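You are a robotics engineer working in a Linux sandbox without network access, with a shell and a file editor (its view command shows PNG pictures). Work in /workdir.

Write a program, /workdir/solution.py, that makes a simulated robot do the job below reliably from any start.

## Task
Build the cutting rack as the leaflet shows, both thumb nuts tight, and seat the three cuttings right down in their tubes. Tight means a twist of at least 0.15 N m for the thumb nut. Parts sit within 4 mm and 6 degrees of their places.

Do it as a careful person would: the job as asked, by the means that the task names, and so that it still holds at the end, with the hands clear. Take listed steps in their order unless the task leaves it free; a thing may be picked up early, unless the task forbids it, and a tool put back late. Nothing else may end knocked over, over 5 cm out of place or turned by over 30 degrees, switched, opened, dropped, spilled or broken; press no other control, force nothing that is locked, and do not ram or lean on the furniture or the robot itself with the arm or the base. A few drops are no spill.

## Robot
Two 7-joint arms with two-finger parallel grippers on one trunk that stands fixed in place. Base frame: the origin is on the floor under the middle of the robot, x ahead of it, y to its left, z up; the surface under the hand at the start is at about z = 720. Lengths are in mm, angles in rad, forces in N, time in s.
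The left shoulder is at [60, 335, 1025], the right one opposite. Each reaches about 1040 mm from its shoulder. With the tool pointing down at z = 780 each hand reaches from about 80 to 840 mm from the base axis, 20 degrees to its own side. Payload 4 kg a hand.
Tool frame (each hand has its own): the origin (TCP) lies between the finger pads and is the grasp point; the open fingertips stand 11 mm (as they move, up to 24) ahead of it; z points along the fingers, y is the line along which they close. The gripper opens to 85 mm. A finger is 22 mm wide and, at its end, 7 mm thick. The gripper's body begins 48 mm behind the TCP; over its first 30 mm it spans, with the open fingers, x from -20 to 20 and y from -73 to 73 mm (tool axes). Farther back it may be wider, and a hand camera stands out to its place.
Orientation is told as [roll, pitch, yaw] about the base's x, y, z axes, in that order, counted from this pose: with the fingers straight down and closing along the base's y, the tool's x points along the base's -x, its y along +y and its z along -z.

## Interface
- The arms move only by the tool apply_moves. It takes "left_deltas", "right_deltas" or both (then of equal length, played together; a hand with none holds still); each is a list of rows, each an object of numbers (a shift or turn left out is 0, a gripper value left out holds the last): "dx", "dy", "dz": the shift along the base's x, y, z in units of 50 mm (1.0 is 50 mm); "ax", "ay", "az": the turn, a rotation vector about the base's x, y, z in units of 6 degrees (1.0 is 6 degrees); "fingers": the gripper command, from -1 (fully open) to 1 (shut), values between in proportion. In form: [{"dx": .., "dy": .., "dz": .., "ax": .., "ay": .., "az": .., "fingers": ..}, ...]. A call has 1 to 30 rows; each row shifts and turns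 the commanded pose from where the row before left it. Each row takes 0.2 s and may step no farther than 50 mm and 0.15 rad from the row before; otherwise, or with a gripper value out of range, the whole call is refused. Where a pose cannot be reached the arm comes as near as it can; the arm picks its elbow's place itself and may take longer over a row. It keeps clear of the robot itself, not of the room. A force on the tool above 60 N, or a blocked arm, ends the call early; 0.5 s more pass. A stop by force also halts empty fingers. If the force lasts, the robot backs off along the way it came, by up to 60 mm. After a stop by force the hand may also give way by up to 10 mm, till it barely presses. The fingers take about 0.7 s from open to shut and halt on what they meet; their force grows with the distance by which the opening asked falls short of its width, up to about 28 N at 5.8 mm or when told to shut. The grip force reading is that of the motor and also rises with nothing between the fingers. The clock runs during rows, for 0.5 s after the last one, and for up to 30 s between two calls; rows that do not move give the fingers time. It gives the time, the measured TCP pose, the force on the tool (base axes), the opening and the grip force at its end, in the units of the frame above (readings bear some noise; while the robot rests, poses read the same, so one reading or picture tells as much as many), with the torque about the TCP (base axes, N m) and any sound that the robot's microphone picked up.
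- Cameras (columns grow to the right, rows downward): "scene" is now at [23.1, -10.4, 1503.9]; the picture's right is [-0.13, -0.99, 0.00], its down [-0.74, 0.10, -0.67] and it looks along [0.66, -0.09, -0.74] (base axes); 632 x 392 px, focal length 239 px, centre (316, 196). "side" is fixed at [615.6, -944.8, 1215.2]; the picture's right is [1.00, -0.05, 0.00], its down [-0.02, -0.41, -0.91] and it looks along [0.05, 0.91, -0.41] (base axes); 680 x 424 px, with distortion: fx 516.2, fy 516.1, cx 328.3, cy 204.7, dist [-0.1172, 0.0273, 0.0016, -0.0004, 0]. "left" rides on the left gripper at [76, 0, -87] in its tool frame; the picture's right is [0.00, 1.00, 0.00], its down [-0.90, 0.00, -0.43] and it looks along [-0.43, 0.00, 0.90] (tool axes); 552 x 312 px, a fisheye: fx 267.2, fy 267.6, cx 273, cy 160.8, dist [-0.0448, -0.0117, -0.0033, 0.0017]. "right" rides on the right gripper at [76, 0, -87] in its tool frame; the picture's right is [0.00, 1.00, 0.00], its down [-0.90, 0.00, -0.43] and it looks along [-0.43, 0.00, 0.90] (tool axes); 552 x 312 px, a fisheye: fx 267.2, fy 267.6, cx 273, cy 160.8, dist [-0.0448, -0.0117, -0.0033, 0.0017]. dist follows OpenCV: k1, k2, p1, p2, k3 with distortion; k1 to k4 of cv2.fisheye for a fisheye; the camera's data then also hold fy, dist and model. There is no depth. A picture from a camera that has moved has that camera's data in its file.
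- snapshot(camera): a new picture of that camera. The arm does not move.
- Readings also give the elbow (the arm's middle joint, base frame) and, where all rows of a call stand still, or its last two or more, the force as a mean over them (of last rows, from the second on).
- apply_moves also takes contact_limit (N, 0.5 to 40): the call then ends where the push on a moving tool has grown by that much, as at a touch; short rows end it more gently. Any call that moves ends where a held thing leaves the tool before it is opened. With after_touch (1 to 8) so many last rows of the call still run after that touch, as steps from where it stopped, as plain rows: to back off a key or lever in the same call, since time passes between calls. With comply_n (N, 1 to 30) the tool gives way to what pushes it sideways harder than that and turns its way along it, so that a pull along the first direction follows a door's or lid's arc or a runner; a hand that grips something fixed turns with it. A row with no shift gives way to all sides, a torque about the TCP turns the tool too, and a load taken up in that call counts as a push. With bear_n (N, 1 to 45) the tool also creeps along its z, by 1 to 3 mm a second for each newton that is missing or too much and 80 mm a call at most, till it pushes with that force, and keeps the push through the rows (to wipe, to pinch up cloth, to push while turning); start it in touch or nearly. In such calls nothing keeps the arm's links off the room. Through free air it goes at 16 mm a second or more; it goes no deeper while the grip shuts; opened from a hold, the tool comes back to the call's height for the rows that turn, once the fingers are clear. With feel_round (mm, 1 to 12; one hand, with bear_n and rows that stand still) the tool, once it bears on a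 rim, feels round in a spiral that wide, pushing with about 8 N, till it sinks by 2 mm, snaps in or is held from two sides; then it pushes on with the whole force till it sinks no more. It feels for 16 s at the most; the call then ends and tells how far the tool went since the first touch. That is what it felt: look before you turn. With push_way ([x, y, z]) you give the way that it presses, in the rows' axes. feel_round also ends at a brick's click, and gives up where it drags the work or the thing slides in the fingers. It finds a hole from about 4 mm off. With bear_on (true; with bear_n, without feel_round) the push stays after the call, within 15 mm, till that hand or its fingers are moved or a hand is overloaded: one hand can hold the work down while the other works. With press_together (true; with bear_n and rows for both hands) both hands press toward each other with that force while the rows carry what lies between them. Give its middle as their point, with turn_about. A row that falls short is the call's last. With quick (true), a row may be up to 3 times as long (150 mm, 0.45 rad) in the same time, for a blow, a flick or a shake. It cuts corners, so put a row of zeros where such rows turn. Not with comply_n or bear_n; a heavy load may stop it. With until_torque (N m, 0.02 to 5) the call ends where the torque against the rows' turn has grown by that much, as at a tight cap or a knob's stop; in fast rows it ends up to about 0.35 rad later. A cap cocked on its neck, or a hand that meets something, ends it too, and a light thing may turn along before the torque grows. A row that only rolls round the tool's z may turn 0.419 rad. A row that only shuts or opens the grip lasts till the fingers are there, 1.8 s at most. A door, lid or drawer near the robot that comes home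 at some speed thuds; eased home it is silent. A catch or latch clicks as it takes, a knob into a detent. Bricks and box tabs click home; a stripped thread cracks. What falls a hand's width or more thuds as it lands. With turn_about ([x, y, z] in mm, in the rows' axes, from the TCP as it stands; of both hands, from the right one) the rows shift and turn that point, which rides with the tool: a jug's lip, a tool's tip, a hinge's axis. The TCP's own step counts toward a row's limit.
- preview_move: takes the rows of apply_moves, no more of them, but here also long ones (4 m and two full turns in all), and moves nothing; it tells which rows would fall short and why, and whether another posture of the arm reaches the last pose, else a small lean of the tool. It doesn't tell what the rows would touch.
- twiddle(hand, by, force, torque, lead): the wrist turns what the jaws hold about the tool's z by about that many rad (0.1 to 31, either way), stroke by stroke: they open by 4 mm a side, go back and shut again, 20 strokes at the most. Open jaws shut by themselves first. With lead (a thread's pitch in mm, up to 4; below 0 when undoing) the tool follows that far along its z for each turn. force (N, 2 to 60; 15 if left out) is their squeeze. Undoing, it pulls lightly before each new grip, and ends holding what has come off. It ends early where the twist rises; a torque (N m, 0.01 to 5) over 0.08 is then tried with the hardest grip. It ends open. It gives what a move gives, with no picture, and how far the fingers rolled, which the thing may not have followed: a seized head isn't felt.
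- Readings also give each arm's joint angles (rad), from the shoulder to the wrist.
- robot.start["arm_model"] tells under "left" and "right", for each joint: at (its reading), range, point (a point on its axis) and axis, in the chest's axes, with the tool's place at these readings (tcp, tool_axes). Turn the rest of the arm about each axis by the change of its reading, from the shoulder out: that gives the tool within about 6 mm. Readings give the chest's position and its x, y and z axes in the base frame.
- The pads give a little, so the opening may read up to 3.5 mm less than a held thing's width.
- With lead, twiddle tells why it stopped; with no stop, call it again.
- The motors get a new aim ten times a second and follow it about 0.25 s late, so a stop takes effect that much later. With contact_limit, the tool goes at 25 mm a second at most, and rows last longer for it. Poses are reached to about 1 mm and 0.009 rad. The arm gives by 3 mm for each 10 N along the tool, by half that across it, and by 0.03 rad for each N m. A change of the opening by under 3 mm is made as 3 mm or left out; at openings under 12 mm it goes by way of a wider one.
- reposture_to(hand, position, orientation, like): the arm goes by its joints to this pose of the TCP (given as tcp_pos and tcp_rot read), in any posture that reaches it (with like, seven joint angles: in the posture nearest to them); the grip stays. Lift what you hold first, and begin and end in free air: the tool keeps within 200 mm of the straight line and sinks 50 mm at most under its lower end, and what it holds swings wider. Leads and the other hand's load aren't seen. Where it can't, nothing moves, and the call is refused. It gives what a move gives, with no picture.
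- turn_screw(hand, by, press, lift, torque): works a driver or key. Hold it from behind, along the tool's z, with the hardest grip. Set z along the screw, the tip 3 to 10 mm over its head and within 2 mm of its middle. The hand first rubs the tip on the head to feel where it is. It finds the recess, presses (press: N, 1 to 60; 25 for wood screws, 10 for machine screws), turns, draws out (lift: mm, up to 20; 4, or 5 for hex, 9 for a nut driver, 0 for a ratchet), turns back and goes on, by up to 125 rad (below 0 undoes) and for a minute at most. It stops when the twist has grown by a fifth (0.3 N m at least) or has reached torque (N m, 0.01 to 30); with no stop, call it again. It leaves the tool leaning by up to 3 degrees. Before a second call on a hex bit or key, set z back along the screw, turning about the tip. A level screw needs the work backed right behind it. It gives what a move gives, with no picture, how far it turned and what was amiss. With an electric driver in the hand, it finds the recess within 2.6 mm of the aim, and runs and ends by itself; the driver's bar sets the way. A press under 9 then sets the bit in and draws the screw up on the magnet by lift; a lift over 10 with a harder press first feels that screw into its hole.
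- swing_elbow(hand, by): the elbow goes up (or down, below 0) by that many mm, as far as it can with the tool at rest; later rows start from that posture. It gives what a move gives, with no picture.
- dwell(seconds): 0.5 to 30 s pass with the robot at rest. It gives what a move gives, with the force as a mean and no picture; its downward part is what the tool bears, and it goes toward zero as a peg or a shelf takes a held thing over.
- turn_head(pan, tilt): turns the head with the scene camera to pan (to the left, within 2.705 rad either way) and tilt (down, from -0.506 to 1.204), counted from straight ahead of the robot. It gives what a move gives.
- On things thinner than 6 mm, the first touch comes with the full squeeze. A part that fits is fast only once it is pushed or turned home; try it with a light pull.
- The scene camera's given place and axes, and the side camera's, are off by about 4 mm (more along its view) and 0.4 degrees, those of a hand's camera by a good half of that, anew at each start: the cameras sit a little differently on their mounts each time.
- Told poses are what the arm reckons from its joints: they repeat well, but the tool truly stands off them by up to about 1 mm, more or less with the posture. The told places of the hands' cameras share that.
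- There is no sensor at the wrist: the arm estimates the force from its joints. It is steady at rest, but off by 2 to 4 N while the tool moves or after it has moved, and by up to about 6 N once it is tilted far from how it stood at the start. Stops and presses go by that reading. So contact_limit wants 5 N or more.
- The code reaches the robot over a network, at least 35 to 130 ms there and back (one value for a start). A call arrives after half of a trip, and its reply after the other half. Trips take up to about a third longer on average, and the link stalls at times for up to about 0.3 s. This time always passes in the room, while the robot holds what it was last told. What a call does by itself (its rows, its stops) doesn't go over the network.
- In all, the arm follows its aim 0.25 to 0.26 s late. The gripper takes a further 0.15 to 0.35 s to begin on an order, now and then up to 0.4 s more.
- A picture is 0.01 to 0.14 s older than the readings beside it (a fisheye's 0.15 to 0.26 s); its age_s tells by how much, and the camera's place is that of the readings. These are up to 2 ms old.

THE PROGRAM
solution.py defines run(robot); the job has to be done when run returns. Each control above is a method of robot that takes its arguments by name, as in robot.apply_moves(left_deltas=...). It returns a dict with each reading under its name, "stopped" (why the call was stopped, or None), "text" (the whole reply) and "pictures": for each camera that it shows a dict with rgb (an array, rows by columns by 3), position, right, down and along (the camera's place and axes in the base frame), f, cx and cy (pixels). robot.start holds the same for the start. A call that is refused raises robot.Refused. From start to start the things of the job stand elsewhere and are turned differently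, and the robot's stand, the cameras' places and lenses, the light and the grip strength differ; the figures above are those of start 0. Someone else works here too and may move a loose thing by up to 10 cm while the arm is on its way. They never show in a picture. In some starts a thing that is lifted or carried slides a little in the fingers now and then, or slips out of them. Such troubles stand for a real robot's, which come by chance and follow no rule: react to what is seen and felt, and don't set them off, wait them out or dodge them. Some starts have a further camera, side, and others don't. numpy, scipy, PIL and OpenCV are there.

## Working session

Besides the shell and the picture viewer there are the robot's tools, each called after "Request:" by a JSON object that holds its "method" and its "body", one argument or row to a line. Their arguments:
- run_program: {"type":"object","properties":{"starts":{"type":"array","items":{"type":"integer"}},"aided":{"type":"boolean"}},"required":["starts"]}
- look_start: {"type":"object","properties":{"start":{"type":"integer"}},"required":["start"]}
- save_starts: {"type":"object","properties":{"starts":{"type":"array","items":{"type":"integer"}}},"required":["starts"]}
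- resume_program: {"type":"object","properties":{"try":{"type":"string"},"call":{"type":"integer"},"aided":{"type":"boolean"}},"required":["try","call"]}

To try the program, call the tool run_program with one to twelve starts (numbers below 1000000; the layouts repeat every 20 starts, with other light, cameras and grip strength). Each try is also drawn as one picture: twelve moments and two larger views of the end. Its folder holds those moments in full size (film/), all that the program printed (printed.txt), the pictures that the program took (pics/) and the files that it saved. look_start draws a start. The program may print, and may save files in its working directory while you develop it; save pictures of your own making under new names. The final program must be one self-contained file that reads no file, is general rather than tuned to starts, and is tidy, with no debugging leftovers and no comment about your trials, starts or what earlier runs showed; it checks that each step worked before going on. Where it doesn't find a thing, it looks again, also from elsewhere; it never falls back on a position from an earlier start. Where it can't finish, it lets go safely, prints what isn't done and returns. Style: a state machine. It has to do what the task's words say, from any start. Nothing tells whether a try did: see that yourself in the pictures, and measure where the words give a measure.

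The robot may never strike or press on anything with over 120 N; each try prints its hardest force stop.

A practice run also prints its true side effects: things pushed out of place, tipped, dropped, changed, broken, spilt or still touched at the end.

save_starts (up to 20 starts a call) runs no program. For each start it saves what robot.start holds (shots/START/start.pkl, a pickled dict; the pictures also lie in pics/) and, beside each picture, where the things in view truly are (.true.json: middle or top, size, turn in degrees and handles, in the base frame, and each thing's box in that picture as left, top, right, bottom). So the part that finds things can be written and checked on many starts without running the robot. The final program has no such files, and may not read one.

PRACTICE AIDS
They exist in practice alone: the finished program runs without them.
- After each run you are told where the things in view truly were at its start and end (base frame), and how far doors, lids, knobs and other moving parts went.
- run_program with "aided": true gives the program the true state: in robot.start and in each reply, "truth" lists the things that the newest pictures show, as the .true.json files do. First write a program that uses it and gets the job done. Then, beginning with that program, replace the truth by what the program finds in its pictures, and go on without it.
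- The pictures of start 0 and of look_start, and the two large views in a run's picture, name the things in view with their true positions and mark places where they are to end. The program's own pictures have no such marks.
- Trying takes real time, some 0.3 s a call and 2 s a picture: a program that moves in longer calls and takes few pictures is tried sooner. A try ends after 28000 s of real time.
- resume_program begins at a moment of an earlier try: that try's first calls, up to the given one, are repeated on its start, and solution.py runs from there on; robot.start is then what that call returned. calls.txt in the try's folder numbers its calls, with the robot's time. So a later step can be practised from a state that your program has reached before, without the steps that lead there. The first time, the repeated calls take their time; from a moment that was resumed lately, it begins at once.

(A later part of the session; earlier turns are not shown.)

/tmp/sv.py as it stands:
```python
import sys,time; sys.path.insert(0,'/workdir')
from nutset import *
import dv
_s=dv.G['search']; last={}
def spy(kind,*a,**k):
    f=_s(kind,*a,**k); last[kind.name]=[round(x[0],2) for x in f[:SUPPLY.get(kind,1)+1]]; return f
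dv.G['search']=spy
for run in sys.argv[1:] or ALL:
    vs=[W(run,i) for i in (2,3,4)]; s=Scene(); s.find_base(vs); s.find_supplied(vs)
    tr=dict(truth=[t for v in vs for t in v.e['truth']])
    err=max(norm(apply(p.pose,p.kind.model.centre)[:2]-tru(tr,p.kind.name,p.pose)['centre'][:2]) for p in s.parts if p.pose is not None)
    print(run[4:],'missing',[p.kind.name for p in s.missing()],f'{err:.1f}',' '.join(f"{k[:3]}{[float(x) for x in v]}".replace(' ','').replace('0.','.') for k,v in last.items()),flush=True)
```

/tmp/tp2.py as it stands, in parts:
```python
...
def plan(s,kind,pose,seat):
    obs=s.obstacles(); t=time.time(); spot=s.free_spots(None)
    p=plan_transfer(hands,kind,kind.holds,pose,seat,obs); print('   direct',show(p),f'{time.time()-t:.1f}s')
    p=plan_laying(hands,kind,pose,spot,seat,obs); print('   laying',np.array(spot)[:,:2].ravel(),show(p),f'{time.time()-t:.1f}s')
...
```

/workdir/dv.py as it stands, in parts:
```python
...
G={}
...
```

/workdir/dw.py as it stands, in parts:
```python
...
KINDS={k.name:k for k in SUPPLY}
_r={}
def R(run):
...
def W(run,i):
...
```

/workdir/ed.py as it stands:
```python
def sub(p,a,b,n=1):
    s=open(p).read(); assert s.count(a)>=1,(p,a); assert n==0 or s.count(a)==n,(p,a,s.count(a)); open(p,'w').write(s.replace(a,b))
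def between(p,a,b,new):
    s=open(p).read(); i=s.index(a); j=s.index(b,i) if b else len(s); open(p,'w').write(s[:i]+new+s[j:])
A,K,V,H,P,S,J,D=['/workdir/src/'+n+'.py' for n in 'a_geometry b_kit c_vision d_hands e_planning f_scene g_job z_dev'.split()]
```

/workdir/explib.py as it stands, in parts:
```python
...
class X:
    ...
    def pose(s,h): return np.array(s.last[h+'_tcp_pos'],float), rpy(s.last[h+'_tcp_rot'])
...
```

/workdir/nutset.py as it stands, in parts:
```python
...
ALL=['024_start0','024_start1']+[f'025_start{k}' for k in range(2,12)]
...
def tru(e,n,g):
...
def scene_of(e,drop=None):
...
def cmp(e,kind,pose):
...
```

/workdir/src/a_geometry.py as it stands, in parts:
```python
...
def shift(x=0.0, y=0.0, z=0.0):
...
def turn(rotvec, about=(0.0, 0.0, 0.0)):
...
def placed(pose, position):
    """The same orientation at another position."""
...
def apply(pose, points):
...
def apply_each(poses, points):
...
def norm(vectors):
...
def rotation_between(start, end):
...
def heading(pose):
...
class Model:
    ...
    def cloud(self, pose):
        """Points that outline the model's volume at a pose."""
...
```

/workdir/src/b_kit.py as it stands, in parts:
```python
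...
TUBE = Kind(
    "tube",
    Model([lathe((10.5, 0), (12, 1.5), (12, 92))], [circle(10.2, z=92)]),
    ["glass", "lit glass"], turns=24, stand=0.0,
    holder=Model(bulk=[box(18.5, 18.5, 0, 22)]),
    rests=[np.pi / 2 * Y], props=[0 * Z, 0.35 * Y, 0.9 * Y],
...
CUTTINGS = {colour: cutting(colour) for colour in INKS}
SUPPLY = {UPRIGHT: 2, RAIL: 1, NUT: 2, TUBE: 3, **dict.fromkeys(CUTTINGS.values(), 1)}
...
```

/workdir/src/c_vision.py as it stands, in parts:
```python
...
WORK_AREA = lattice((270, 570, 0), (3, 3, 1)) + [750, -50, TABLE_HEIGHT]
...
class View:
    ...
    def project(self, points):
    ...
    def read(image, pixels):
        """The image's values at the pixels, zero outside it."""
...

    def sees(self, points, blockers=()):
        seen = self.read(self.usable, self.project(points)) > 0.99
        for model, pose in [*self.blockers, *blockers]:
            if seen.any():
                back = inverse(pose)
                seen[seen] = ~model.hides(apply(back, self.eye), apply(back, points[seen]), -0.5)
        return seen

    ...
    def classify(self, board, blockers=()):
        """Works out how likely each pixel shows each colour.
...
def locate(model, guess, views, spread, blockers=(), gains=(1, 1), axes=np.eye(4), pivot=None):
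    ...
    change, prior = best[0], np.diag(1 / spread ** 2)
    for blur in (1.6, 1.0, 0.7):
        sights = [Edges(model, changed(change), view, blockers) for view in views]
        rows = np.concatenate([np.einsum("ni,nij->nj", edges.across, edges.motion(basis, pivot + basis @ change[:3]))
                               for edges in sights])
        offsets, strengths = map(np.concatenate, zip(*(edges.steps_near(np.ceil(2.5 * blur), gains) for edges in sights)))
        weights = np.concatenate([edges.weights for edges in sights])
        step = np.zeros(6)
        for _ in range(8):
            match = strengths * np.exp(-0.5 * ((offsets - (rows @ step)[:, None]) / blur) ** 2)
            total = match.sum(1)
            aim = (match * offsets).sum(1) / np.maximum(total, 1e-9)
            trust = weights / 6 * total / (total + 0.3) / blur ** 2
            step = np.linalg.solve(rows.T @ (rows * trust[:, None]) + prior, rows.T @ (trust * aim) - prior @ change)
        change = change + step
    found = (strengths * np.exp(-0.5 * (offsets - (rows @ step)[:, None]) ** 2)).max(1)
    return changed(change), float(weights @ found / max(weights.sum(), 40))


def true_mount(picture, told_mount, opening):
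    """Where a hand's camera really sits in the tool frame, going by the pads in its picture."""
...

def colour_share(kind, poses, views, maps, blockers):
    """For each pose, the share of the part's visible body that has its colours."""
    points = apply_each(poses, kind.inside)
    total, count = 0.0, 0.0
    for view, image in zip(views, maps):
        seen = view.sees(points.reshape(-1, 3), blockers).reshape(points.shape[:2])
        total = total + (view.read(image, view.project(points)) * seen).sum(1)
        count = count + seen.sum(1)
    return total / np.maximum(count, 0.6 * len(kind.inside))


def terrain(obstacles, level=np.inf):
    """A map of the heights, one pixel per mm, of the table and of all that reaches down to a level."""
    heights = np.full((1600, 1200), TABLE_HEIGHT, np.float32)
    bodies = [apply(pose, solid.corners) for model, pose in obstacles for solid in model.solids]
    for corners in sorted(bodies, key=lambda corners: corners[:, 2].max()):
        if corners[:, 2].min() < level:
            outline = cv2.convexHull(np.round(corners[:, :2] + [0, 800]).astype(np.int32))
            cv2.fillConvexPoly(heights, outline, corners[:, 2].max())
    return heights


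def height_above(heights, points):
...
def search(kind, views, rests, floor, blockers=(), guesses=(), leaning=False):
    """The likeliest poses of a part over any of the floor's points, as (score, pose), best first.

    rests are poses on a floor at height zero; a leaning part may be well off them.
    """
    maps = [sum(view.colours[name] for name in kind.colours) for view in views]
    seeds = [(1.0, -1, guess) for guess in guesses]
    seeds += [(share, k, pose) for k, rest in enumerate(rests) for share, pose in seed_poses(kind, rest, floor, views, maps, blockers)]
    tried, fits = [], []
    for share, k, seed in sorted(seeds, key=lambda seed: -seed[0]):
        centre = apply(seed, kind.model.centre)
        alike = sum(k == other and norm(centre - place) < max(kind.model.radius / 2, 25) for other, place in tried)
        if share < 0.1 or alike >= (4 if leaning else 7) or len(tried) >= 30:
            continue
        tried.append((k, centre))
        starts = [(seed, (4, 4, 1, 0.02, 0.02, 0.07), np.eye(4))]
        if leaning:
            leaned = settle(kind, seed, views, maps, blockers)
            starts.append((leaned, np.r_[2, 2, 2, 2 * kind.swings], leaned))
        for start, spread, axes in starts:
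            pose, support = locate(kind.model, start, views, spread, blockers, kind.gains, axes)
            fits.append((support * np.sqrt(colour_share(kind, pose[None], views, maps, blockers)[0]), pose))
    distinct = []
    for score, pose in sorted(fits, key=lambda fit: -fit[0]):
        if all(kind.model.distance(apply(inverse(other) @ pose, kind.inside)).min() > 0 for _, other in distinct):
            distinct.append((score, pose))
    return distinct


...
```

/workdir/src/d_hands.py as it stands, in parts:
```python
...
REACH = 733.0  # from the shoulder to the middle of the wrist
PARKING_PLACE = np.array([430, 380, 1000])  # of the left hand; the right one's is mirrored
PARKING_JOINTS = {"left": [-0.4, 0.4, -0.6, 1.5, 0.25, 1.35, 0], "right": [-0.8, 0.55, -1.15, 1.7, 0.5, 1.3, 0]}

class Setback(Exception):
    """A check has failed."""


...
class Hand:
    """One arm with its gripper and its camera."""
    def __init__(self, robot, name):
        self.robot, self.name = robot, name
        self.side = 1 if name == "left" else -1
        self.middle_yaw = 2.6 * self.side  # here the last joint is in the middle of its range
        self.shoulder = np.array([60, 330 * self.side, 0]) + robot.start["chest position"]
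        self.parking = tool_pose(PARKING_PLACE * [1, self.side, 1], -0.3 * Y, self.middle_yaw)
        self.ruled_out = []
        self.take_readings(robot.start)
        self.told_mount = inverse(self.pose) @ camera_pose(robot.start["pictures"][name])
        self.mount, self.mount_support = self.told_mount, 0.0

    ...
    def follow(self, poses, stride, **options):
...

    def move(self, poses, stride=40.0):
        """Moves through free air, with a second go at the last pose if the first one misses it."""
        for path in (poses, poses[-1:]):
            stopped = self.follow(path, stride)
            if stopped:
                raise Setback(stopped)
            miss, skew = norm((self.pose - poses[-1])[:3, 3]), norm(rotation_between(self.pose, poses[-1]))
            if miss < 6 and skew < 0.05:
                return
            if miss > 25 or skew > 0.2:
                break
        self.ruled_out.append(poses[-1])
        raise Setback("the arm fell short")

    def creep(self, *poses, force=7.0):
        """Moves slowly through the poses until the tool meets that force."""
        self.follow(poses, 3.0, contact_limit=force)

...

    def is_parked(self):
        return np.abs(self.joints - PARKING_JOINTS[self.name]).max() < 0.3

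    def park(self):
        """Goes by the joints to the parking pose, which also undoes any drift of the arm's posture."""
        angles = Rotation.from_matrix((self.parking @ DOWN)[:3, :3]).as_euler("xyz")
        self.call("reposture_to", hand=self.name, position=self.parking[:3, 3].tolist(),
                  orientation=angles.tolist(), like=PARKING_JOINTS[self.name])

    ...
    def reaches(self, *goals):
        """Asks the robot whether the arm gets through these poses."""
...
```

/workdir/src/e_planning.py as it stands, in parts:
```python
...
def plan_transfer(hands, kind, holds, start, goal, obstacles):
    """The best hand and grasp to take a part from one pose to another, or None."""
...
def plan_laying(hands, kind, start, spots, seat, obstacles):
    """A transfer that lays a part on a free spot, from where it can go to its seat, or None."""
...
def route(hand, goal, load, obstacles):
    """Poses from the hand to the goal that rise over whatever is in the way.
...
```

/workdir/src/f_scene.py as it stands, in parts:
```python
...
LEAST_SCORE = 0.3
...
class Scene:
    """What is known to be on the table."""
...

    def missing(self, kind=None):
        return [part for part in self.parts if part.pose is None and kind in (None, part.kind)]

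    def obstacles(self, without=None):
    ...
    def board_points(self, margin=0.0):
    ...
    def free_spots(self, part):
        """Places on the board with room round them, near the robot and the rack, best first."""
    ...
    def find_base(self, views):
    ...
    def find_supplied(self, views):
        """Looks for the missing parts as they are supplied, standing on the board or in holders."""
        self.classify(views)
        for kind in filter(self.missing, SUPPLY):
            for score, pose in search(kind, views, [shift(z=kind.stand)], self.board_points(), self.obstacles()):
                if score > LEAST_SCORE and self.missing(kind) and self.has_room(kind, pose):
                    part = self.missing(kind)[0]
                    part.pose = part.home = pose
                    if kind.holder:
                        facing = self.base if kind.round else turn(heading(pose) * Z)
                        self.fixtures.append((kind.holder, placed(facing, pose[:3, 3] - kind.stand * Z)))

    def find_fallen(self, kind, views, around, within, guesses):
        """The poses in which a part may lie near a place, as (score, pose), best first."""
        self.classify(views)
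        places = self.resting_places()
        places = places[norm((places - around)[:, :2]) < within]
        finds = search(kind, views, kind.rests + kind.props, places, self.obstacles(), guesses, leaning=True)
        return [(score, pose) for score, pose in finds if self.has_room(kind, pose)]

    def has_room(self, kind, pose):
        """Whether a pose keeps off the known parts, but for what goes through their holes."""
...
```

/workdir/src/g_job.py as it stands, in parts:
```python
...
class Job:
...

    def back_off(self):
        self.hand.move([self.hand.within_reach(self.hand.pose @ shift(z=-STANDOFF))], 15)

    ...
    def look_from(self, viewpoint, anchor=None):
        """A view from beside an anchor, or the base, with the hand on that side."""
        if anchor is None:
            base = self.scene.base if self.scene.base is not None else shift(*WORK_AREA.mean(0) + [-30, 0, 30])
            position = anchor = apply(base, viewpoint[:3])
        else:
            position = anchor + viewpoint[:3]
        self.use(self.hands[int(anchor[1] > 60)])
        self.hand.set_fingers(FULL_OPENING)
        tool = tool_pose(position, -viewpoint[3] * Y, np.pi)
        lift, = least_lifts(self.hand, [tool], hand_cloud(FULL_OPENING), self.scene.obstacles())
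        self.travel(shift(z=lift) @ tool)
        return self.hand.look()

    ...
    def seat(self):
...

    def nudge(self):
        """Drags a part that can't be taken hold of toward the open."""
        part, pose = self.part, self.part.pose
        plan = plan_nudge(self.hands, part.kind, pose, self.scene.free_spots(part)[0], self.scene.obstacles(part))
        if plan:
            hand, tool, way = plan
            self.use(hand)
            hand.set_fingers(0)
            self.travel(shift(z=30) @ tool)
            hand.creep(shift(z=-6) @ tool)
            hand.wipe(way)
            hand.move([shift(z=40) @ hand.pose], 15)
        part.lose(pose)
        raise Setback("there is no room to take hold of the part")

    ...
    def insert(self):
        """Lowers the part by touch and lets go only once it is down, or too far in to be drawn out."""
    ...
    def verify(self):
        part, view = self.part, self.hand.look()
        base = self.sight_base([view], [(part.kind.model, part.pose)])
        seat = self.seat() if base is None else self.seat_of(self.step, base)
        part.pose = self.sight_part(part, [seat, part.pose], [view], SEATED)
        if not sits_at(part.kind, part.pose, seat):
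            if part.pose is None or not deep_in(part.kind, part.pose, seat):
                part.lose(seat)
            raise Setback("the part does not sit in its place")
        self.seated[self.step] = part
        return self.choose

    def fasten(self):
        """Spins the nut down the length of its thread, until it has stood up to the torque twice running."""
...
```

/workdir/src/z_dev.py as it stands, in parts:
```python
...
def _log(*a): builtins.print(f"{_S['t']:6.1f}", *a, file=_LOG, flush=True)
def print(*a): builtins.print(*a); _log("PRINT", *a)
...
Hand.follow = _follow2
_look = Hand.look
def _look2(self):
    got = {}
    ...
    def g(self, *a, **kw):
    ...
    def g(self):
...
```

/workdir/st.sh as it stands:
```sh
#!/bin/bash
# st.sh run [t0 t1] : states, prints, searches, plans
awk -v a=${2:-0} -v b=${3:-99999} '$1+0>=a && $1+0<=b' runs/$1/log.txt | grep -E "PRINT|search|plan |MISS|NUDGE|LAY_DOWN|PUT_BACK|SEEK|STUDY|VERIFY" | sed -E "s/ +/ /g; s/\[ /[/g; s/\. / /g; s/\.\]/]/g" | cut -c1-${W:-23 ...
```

```bash
cd /workdir; cat > /tmp/e2.py <<'EOF'
from ed import *
between(H,'PARKING_PLACE =','class Setback','''PARKING_PLACE = np.array([450, 390, 1000])  # of the left hand; the right one's is mirrored
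PARKING_JOINTS = [-0.7, 0.5, -0.9, 1.6, 0.4, 1.3, 0.0]


''')
sub(H,"-0.3 * Y, self.middle_yaw)\n        self.ruled_out = []\n","0 * Z, self.middle_yaw)\n        self.ruled_out = []  # poses that the arm has failed to reach\n")
between(H,'    def is_parked','    def park','''    def is_parked(self):
        return norm((self.pose - self.parking)[:3, 3]) < 5

''')
sub(H,"like=PARKING_JOINTS[self.name])","like=PARKING_JOINTS)")
between(H,'    def move(self','    def creep','''    def move(self, poses, stride=40.0, exact=True):
        """Moves through free air, with a second go at the last pose if the first one misses it."""
        for path in (poses, poses[-1:]):
            stopped = self.follow(path, stride)
            if stopped:
                raise Setback(stopped)
            miss, skew = norm((self.pose - poses[-1])[:3, 3]), norm(rotation_between(self.pose, poses[-1]))
            if miss < 6 and skew < 0.05 or not exact:
                return
            if miss > 25 or skew > 0.2:
                break
        self.ruled_out.append(poses[-1])
        raise Setback("the arm fell short")

''')
between(J,'    def park(self):','    def back_off','''    def route_to(self, goal):
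        if self.held is None:
            return route(self.hand, goal, np.zeros((0, 3)), self.scene.obstacles())
        return route(self.hand, goal, self.part.kind.model.cloud(self.held), self.scene.obstacles(self.part))

    def park(self):
        if not self.hand.is_parked():
            self.hand.move(self.route_to(self.hand.parking), exact=False)
            self.hand.park()

    def can_reach(self, hand, *goals):
        """Whether the hand gets through some poses, if need be after a fresh start from its parking pose."""
        if hand.reaches(*goals):
            return True
        if hand is not self.hand or hand.is_parked():
            return False
        self.park()
        return hand.reaches(*goals)

    def travel(self, goal, exact=True):
        self.can_reach(self.hand, goal)
        self.hand.move(self.route_to(goal), exact=exact)

''')
sub(J,"        self.travel(shift(z=lift) @ tool)","        self.travel(shift(z=lift) @ tool, exact=False)")
between(J,"        for _ in range(8):\n            self.plan =","    def nudge",'''        for _ in range(8):
            self.plan = plan = (
                plan_transfer(self.hands, kind, kind.holds, part.pose, self.seat(), obstacles)
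                or plan_laying(self.hands, kind, part.pose, self.scene.free_spots(part), self.seat(), obstacles))
            if not plan:
                break
            if self.can_reach(plan.hand, plan.pick, plan.place):
                return self.approach
            plan.hand.ruled_out.append(plan.place if plan.hand.reaches(plan.pick) else plan.pick)
        return self.nudge

''')
sub(J,"""        self.seated[self.step] = part
""","""        self.seated[self.step] = part
        for hand in self.hands:
            hand.ruled_out.clear()
""")
sub(D,"_look = Hand.look\n",'''_reaches = Hand.reaches
def _reaches2(self, *goals):
    got = {}
    class Spy:
        def preview_move(s, **kw):
            got.update(robot.preview_move(**kw)); return got
    robot, self.robot = self.robot, Spy()
    try: ok = _reaches(self, *goals)
    finally: self.robot = robot
    if not ok: _log("      NOREACH", self.name[0], *[g[:3, 3] for g in goals], got["text"][:200].replace("\\n", "|"))
    return ok
Hand.reaches = _reaches2
_look = Hand.look
''')
EOF
python3 /tmp/e2.py; sed -i 's/PRINT|search/PRINT|NOREACH|search/' st.sh; python3 /tmp/sv.py $(python3 -c "from nutset import *; print(*ALL)") 028_start0 028_start1
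```

```text
start0 missing [] 4.0 bas[.7] upr[.67,.65,.22] rai[.73,.07] thu[.66,.56,.19] tub[.44,.41,.33,.28] gre[.52,.2] pin[.5] yel[.4,.27]
start1 missing [] 4.3 bas[.64,.21] upr[.63,.61,.24] rai[.71,.06] thu[.65,.55,.21] tub[.46,.4,.35,.27] gre[.51,.22] pin[.48,.32] yel[.34,.27]
start2 missing [] 4.1 bas[.57] upr[.6,.59] rai[.66,.05] thu[.61,.44,.1] tub[.46,.36,.32,.19] gre[.47,.19] pin[.43,.22] yel[.35,.28]
start3 missing [] 5.6 bas[.65] upr[.66,.65] rai[.7,.07] thu[.74,.56,.2] tub[.42,.36,.33,.24] gre[.46,.18] pin[.51,.27] yel[.36,.27]
start4 missing [] 5.6 bas[.72] upr[.68,.66] rai[.73,.07] thu[.71,.55,.21] tub[.45,.38,.33,.21] gre[.49,.2] pin[.53,.32] yel[.39,.31]
start5 missing [] 5.0 bas[.6,.12] upr[.63,.62,.2] rai[.68,.07] thu[.66,.52,.2] tub[.41,.37,.33,.27] gre[.48,.19] pin[.5,.25] yel[.36,.29]
start6 missing [] 4.1 bas[.72,.27] upr[.71,.68] rai[.76,.06] thu[.73,.64,.21] tub[.41,.38,.34,.21] gre[.52,.2] pin[.53,.27] yel[.42,.27]
start7 missing [] 3.9 bas[.63] upr[.61,.6] rai[.67,.05] thu[.63,.45,.15] tub[.43,.38,.35,.27] gre[.5,.18] pin[.48,.22] yel[.39,.29]
start8 missing [] 3.4 bas[.77,.22] upr[.7,.7] rai[.79,.08] thu[.71,.71,.28] tub[.44,.39,.37,.32] gre[.51,.21] pin[.55,.31] yel[.4,.27]
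start9 missing [] 3.8 bas[.7] upr[.71,.68] rai[.73,.08] thu[.72,.65,.22] tub[.4,.37,.34,.28] gre[.5,.2] pin[.5,.31] yel[.39,.27]
start10 missing [] 5.1 bas[.66] upr[.64,.63,.22] rai[.71,.06] thu[.64,.52,.16] tub[.5,.42,.37,.27] gre[.53,.21] pin[.51] yel[.39,.3]
start11 missing ['tube'] 3.4 bas[.72,.21] upr[.65,.63,.2] rai[.71,.07] thu[.71,.58,.18] tub[.4,.34,.3,.29] gre[.5,.21] pin[.47,.27] yel[.35,.28]
start0 missing [] 4.5 bas[.68] upr[.69,.67,.23] rai[.74,.08] thu[.68,.53,.2] tub[.43,.39,.34,.29] gre[.47,.19] pin[.58,.3] yel[.4,.29]
start1 missing [] 4.3 bas[.64,.21] upr[.62,.61] rai[.69,.06] thu[.66,.56,.21] tub[.45,.41,.35,.26] gre[.5,.21] pin[.48,.32] yel[.35,.26]
```

```bash
cd /workdir; cat > /tmp/a.py <<'EOF'
import sys,time; sys.path.insert(0,'/workdir')
from nutset import *
r=R('028_start1')
for i in range(41,56): print(i,r[i]['hand'][0],np.round(r[i]['cam'][:3,3]),end='; ')
print()
for ids in ((41,42,43),(44,45,46,47),(48,49,50,51),(52,53,54)):
    vs=[W('028_start1',i) for i in ids]; s=scene_of(vs[0].e)
    s.fixtures=[f for f in s.fixtures if f[0] not in (TUBE.holder,CUTTINGS['green'].holder)]
    for p in s.parts:
        if p.kind is TUBE or 'cut' in p.kind.name: p.pose=None
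    s.classify(vs)
    for kind in (TUBE,*CUTTINGS.values()):
        f=search(kind,vs,[shift(z=kind.stand)],s.board_points(),s.obstacles())
        print(ids,kind.name,'; '.join(f'{sc:.2f} {np.round(apply(p,kind.model.centre)).astype(int)}' for sc,p in f[:SUPPLY[kind]+2]))
vs=[W('025_start11',i) for i in (2,3,4)]; s=Scene(); s.find_base(vs); s.classify(vs)
print('; '.join(f'{sc:.2f} {np.round(apply(p,TUBE.model.centre)).astype(int)}' for sc,p in search(TUBE,vs,[shift()],s.board_points(),s.obstacles())))
print('--- fallen')
for run,ids,k in (('028_start1',(41,42,43),'thumb nut'),('028_start1',(44,45,46,47),'thumb nut'),('028_start1',(48,49,50,51),'thumb nut'),('028_start1',(61,62,63),'tube'),('028_start1',(64,65,66),'tube'),('028_start1',(95,96,97),'tube'),('028_start1',(121,122,123),'tube'),('028_start1',(124,125,126),'tube'),('028_start0',(52,53,54),'tube'),('028_start0',(55,56,57),'tube'),('028_start0',(78,79,80,81),'tube'),('028_start0',(82,83,84),'tube')):
    vs=[W(run,i) for i in ids]; e=vs[0].e; s=scene_of(e); kind=KINDS[k]; t=time.time(); around,within,guesses=WORK_AREA.mean(0),np.inf,[]
    if e['tag']=='study':
        prev=R(run)[ids[0]-1]['parts']; j=[j for j,(n,p) in enumerate(prev) if p is None][-1]; lead=s.parts[j].pose; s.parts[j].pose=None; around,within,guesses=apply(lead,kind.model.centre),kind.model.radius/2+20,[lead]
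    f=s.find_fallen(kind,vs,around,within,guesses)
    print(run[4:],ids,f'{time.time()-t:.0f}s',*[f'{sc:.2f} '+cmp(dict(truth=[t for v in vs for t in v.e['truth']]),kind,p) for sc,p in f[:1]],[f'{sc:.2f} {np.round(apply(p,kind.model.centre)).astype(int)}' for sc,p in f[1:3]],flush=True)
EOF
python3 /tmp/a.py
```

```text
41 l [ 603.  175. 1076.]; 42 r [ 599.  -74. 1081.]; 43 r [ 599. -325. 1082.]; 44 r [ 701. -404. 1058.]; 45 r [ 701. -183. 1060.]; 46 r [ 702.   36. 1059.]; 47 l [ 705.  224. 1053.]; 48 l [ 531.  224. 1016.]; 49 r [ 527.   36. 1021.]; 50 r [ 528. -184. 1022.]; 51 r [ 527. -404. 1021.]; 52 r [ 599. -323. 1081.]; 53 r [ 600.  -73. 1081.]; 54 l [ 603.  175. 1075.]; 55 l [ 704.  223. 1053.]; 
(41, 42, 43) tube 0.46 [ 700 -430  777]; 0.41 [ 700 -358  778]; 0.34 [ 697 -291  779]; 0.23 [ 708 -463  778]; 0.22 [ 705 -382  777]
(41, 42, 43) green cutting 0.47 [ 613 -363  780]; 0.24 [ 616 -396  780]
(41, 42, 43) pink cutting 0.45 [ 613 -432  780]; 0.16 [ 627 -466  780]; 0.08 [713  43 781]
(41, 42, 43) yellow cutting 0.40 [ 613 -294  781]; 0.26 [ 616 -323  780]; 0.23 [ 613 -362  781]
(44, 45, 46, 47) tube 0.55 [ 698 -427  777]; 0.47 [ 698 -358  777]; 0.34 [ 698 -291  777]; 0.27 [ 696 -382  777]; 0.26 [ 698 -456  779]
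(44, 45, 46, 47) green cutting 0.52 [ 613 -363  780]; 0.21 [ 603 -408  781]
(44, 45, 46, 47) pink cutting 0.49 [ 613 -432  781]; 0.23 [ 603 -464  780]
(44, 45, 46, 47) yellow cutting 0.37 [ 613 -294  781]; 0.22 [ 602 -342  780]
(48, 49, 50, 51) tube 0.46 [ 702 -429  777]; 0.41 [ 701 -359  778]; 0.36 [ 700 -290  779]; 0.27 [ 714 -449  776]; 0.26 [ 731 -432  777]
(48, 49, 50, 51) green cutting 0.52 [ 613 -363  780]; 0.22 [ 620 -394  780]; 0.12 [ 621 -334  780]
(48, 49, 50, 51) pink cutting 0.45 [ 613 -432  780]; 0.17 [ 633 -463  781]
(48, 49, 50, 51) yellow cutting 0.45 [ 613 -293  781]; 0.17 [ 613 -363  780]; 0.17 [ 621 -334  780]
(52, 53, 54) tube 0.45 [ 700 -429  777]; 0.38 [ 701 -360  777]; 0.33 [ 697 -291  778]; 0.22 [ 705 -381  777]; 0.19 [ 714 -408  777]
(52, 53, 54) green cutting 0.47 [ 613 -363  780]; 0.21 [ 615 -396  780]
(52, 53, 54) pink cutting 0.46 [ 614 -432  780]; 0.18 [ 626 -466  780]; 0.09 [ 714 -192  780]
(52, 53, 54) yellow cutting 0.35 [ 613 -294  781]; 0.24 [ 613 -362  781]; 0.21 [ 616 -331  781]
0.40 [ 701 -428  778]; 0.34 [ 701 -359  779]; 0.30 [ 705 -451  777]; 0.29 [ 697 -293  778]; 0.26 [ 704 -381  777]; 0.20 [ 706 -314  777]; 0.20 [ 715 -410  778]
--- fallen
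start1 (41, 42, 43) 15s 0.64 c[622 166 743] t 39 | err [ 1.8  0.5 -0.3] true t48 ['0.05 [ 633 -373  745]', '0.03 [ 774 -315  740]']
start1 (44, 45, 46, 47) 18s 0.52 c[622 166 741] t 29 | err [ 2.   0.9 -2.4] true t48 ['0.16 [720  14 835]', '0.08 [ 562 -430  730]']
start1 (48, 49, 50, 51) 19s 0.60 c[621 166 742] t 40 | err [ 1.1  1.1 -0.7] true t48 ['0.36 [667 -83 757]', '0.25 [684 -92 740]']
start1 (61, 62, 63) 18s 0.49 c[ 704 -439  780] t 19 | err [  5.7 -11.    1.7] true t0 ['0.44 [717 -50 867]', '0.21 [ 720 -510  732]']
start1 (64, 65, 66) 17s 0.48 c[716 -50 865] t  0 | err [ 0.3  0.6 -0.8] true t0 ['0.11 [762 -50 791]', '0.01 [673 -54 780]']
start1 (95, 96, 97) 15s 0.53 c[ 703 -440  779] t 19 | err [  5.  -12.4   1.1] true t0 ['0.37 [530 354 757]', '0.32 [ 718 -502  732]']
start1 (121, 122, 123) 17s 0.36 c[ 720 -131  831] t 90 | err [  1.4  15.  -17.5] true t44 ['0.27 [ 720 -148  855]', '0.16 [ 752 -175  820]']
start1 (124, 125, 126) 15s 0.50 c[ 719 -145  849] t 44 | err [ 0.   0.6 -0.3] true t44 ['0.22 [ 728 -155  798]', '0.09 [ 762 -144  779]']
start0 (52, 53, 54) 16s 0.49 c[ 712 -141  867] t  2 | err [ 1.2 -0.   0.8] true t0 ['0.20 [ 687 -397  833]', '0.11 [ 733 -492  739]']
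start0 (55, 56, 57) 16s 0.46 c[ 711 -141  866] t  0 | err [-0.1  0.1 -0.2] true t0 ['0.15 [ 753 -135  819]', '0.11 [ 710 -188  829]']
start0 (78, 79, 80, 81) 23s 0.47 c[829 -80 741] t 89 | err [ 0.4  3.4 -3.1] true t90 ['0.03 [ 676 -411  766]']
start0 (82, 83, 84) 16s 0.56 c[829 -81 743] t 89 | err [ 0.1  1.8 -1.1] true t90 []
```

```bash
cd /workdir; cat > /tmp/e3.py <<'EOF'
from ed import *
sub(V,"    def sees(self, points, blockers=()):","    def sees(self, points, blockers=(), margin=-0.5):")
sub(V,"apply(back, points[seen]), -0.5)","apply(back, points[seen]), margin)")
between(V,"def colour_share","def terrain",'''def colour_share(kind, poses, views, maps, blockers):
    """For each pose, the share of the part's visible body that has its colours."""
    points = apply_each(poses, kind.inside)
    total, count = 0.0, 0.0
    for view, image in zip(views, maps):
        seen = view.sees(points.reshape(-1, 3), blockers).reshape(points.shape[:2])
        total = total + (view.read(image, view.project(points)) * seen).sum(1)
        count = count + seen.sum(1)
    return total / np.maximum(count, 0.6 * len(kind.inside))


def unclaimed_colours(kind, view, known):
    """Per pixel, how likely it shows a part of this kind other than the known ones."""
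    image = sum(view.colours[name] for name in kind.colours)
    for model, pose in known:
        if model is kind.model:
            corners = apply(pose, model.corners)[:, None] + 4 * np.r_[np.eye(3), -np.eye(3)]
            cv2.fillConvexPoly(image, cv2.convexHull(view.project(corners).reshape(-1, 2).astype(np.int32)), 0)
    return image


''')
sub(V,"    def sees(self, points, blockers=(), margin=-0.5):","    def sees(self, points, blockers=()):")
sub(V,"apply(back, points[seen]), margin)","apply(back, points[seen]), -0.5)")
sub(V,"    maps = [sum(view.colours[name] for name in kind.colours) for view in views]","    maps = [unclaimed_colours(kind, view, blockers) for view in views]")
between(S,"        for kind in filter(self.missing, SUPPLY):","    def find_fallen",'''        for part in self.missing():
            kind = part.kind
            finds = search(kind, views, [shift(z=kind.stand)], self.board_points(), self.obstacles())
            pose = next((pose for score, pose in finds if score > LEAST_SCORE and self.has_room(kind, pose)), None)
            part.pose = part.home = pose
            if pose is not None and kind.holder:
                facing = self.base if kind.round else turn(heading(pose) * Z)
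                self.fixtures.append((kind.holder, placed(facing, pose[:3, 3] - kind.stand * Z)))

''')
sub(S,"""    def missing(self, kind=None):
        return [part for part in self.parts if part.pose is None and kind in (None, part.kind)]""","""    def missing(self):
        return [part for part in self.parts if part.pose is None]""")
EOF
python3 /tmp/e3.py; cat > /tmp/sv.py <<'EOF'
import sys,time; sys.path.insert(0,'/workdir')
from nutset import *
import dv
_s=dv.G['search']; last={}
def spy(kind,*a,**k):
    f=_s(kind,*a,**k); last.setdefault(kind.name,[]).append('/'.join(f'{x[0]:.2f}'[1:] for x in f[:2])); return f
dv.G['search']=spy
for run in sys.argv[1:] or ALL:
    last.clear(); vs=[W(run,i) for i in (2,3,4)]; s=Scene(); s.find_base(vs); s.find_supplied(vs)
    tr=dict(truth=[t for v in vs for t in v.e['truth']])
    err=max(norm(apply(p.pose,p.kind.model.centre)[:2]-tru(tr,p.kind.name,p.pose)['centre'][:2]) for p in s.parts if p.pose is not None)
    print(run[4:],'missing',[p.kind.name for p in s.missing()],f'{err:.1f}',' '.join(f"{k[:3]} {' '.join(v)}" for k,v in last.items() if k[:3] in('tub','yel','thu')),flush=True)
EOF
python3 /tmp/sv.py; sed -i '/^r=R(.028_start1.)/,/^print(.--- fallen/d' /tmp/a.py; sed -i "s/('028_start1',(41,42,43),'thumb nut'),('028_start1',(44,45,46,47),'thumb nut'),//" /tmp/a.py; cp /tmp/a.py /tmp/ts2.py;  python3 /tmp/ts2.py; python3 -c "
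from nutset import *
for n,p in R('028_start1')[95]['parts']:
    if n=='tube': print(None if p is None else p[:3,3])"
```

```text
start0 missing ['tube'] 3.9 thu .66/.56 .56/.19 tub .44/.41 .36/.33 .27/.18 yel .40/.27
start1 missing [] 4.3 thu .65/.55 .55/.21 tub .46/.40 .34/.34 .32/.17 yel .34/.27
start2 missing ['tube'] 4.0 thu .61/.44 .44/.11 tub .46/.36 .31/.31 .29/.16 yel .35/.28
start3 missing ['tube'] 5.6 thu .74/.56 .56/.20 tub .42/.36 .31/.30 .29/.13 yel .36/.27
start4 missing ['tube'] 5.6 thu .71/.55 .55/.21 tub .45/.38 .32/.32 .26/.14 yel .39/.31
start5 missing [] 5.0 thu .66/.52 .52/.20 tub .41/.37 .32/.31 .31/.17 yel .36/.29
start6 missing [] 4.1 thu .73/.64 .64/.21 tub .41/.38 .33/.32 .31/.30 yel .42/.27
start7 missing [] 4.2 thu .63/.45 .45/.15 tub .43/.38 .34/.33 .31/.19 yel .39/.29
start8 missing [] 3.4 thu .71/.71 .71/.28 tub .44/.39 .36/.33 .32/.14 yel .40/.27
start9 missing [] 3.8 thu .72/.65 .65/.22 tub .40/.37 .33/.31 .31/.23 yel .39/.27
start10 missing [] 5.1 thu .64/.52 .52/.17 tub .50/.42 .36/.35 .35/.18 yel .39/.30
start11 missing ['tube', 'tube'] 3.4 thu .71/.58 .58/.18 tub .40/.34 .28/.27 .28/.27 yel .35/.28
start1 (48, 49, 50, 51) 17s 0.60 c[621 166 742] t 40 | err [ 1.1  1.1 -0.7] true t48 ['0.36 [667 -83 757]', '0.33 [685 -90 741]']
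start1 (61, 62, 63) 15s 0.46 c[ 703 -440  780] t 19 | err [  5.1 -11.9   1.5] true t0 ['0.44 [717 -50 867]', '0.30 [ 756 -139  766]']
start1 (64, 65, 66) 15s 0.48 c[716 -50 865] t  0 | err [ 0.3  0.6 -0.8] true t0 ['0.11 [762 -50 791]', '0.01 [673 -54 780]']
start1 (95, 96, 97) 14s 0.53 c[ 703 -440  779] t 19 | err [  5.  -12.4   1.1] true t0 ['0.44 [541 354 757]', '0.32 [ 718 -502  732]']
start1 (121, 122, 123) 16s 0.36 c[ 720 -131  831] t 90 | err [  1.4  15.  -17.5] true t44 ['0.20 [ 740 -152  844]', '0.15 [ 748 -190  802]']
start1 (124, 125, 126) 15s 0.50 c[ 719 -145  849] t 44 | err [ 0.   0.6 -0.3] true t44 ['0.24 [ 731 -158  798]', '0.11 [ 750 -141  800]']
start0 (52, 53, 54) 18s 0.49 c[ 712 -141  867] t  2 | err [ 1.2 -0.   0.6] true t0 ['0.19 [574 341 758]', '0.19 [ 721 -166  867]']
start0 (55, 56, 57) 16s 0.46 c[ 711 -141  866] t  0 | err [-0.1  0.1 -0.2] true t0 ['0.15 [ 753 -135  819]', '0.11 [ 710 -188  829]']
start0 (78, 79, 80, 81) 25s 0.47 c[829 -80 741] t 89 | err [ 0.4  3.4 -3.1] true t90 []
start0 (82, 83, 84) 15s 0.56 c[829 -81 743] t 89 | err [ 0.1  1.8 -1.1] true t90 []
[ 699.76 -430.5   731.3 ]
None
[719.14 -30.39 749.93]
```

```bash
cd /workdir && ls && wc -l src/*.py && cat mk.sh && cat hook_drop.py && cat st.sh
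```

```text
anom.py
bundle.py
cam.py
colset.py
dv.py
dw.py
ed.py
explib.py
hook_drop.py
hook_x.py
ins.sh
lg.sh
mk.sh
nutset.py
old
pics
rect.py
runs
shots
solution.py
src
st.sh
start0
t1.py
t10.py
t11.py
t12.py
t13.py
t14.py
t15.py
t2.py
t3.py
t4.py
t5.py
t6.py
t7.py
t8.py
t9.py
tw.sh
v
vl.py
  222 src/a_geometry.py
  251 src/b_kit.py
  340 src/c_vision.py
  163 src/d_hands.py
  133 src/e_planning.py
  105 src/f_scene.py
  491 src/g_job.py
  105 src/z_dev.py
 1810 total
#!/bin/bash
# mk.sh [dev [hook]] : builds solution.py
cd /workdir
if [ "$1" = dev ]; then cat src/[a-y]*.py src/z_dev.py $2 > solution.py; else cat src/[a-y]*.py > solution.py; fi
python3 -c "import ast;ast.parse(open('solution.py').read())" && wc -l solution.py


def dev_hook(job, robot, WHICH=None):
    rng = np.random.default_rng(int(abs(robot.start['left_tcp_pos'][0] * 10) + abs(robot.start['right_tcp_pos'][1] * 1000)))
    dropped = set()
    travel, recover = Job.travel, Job.recover
    def travel2(self, goal):
        if self.held is not None and self.step not in dropped and _S['tag'] == 'align':
            dropped.add(self.step)
            if rng.random() < {"upright": 0.4, "rail": 0.4, "thumb nut": 0.7, "tube": 0.7}.get(self.part.kind.name, 0.7):
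                path = route(self.hand, goal, self.part.kind.model.cloud(self.held), self.scene.obstacles(self.part))
                rows = rows_through([self.hand.pose, *path], 40)
                rows = rows[:min(len(rows), rng.integers(6, 15))]
                width = self.hand.opening
                self.hand.call("apply_moves", **{self.hand.name + "_deltas": rows + [{"fingers": 1 - 2 * min(85, width + 7) / 85}, {}, {}]})
                self.hand.set_fingers(0)
                raise Setback("dropped by the harness")
        return travel(self, goal)
    def fasten(self):
        self.tight.add(self.step)
        return self.choose
    def recover2(self, state, setback):
        nxt = recover(self, state, setback)
        if self.setbacks[self.step] >= 8 and self.step and self.step.kind not in (UPRIGHT, RAIL) and self.held is None and state != self.retire:
            print("HARNESS SKIPS", self.step.name)
            self.seated.pop(self.step, None)
            self.steps = [s for s in self.steps if s is not self.step and not (self.step.kind is TUBE and s.kind in CUTTINGS.values() and s.seat[1] == self.step.seat[1])]
            if self.part in self.scene.parts: self.scene.parts.remove(self.part)
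            return self.choose
        return nxt
    Job.travel, Job.fasten, Job.recover = travel2, fasten, recover2
#!/bin/bash
# st.sh run [t0 t1] : states, prints, searches, plans
awk -v a=${2:-0} -v b=${3:-99999} '$1+0>=a && $1+0<=b' runs/$1/log.txt | grep -E "PRINT|NOREACH|search|plan |MISS|NUDGE|LAY_DOWN|PUT_BACK|SEEK|STUDY|VERIFY" | sed -E "s/ +/ /g; s/\[ /[/g; s/\. / /g; s/\.\]/]/g" | cut -c1-${W:-230}
```

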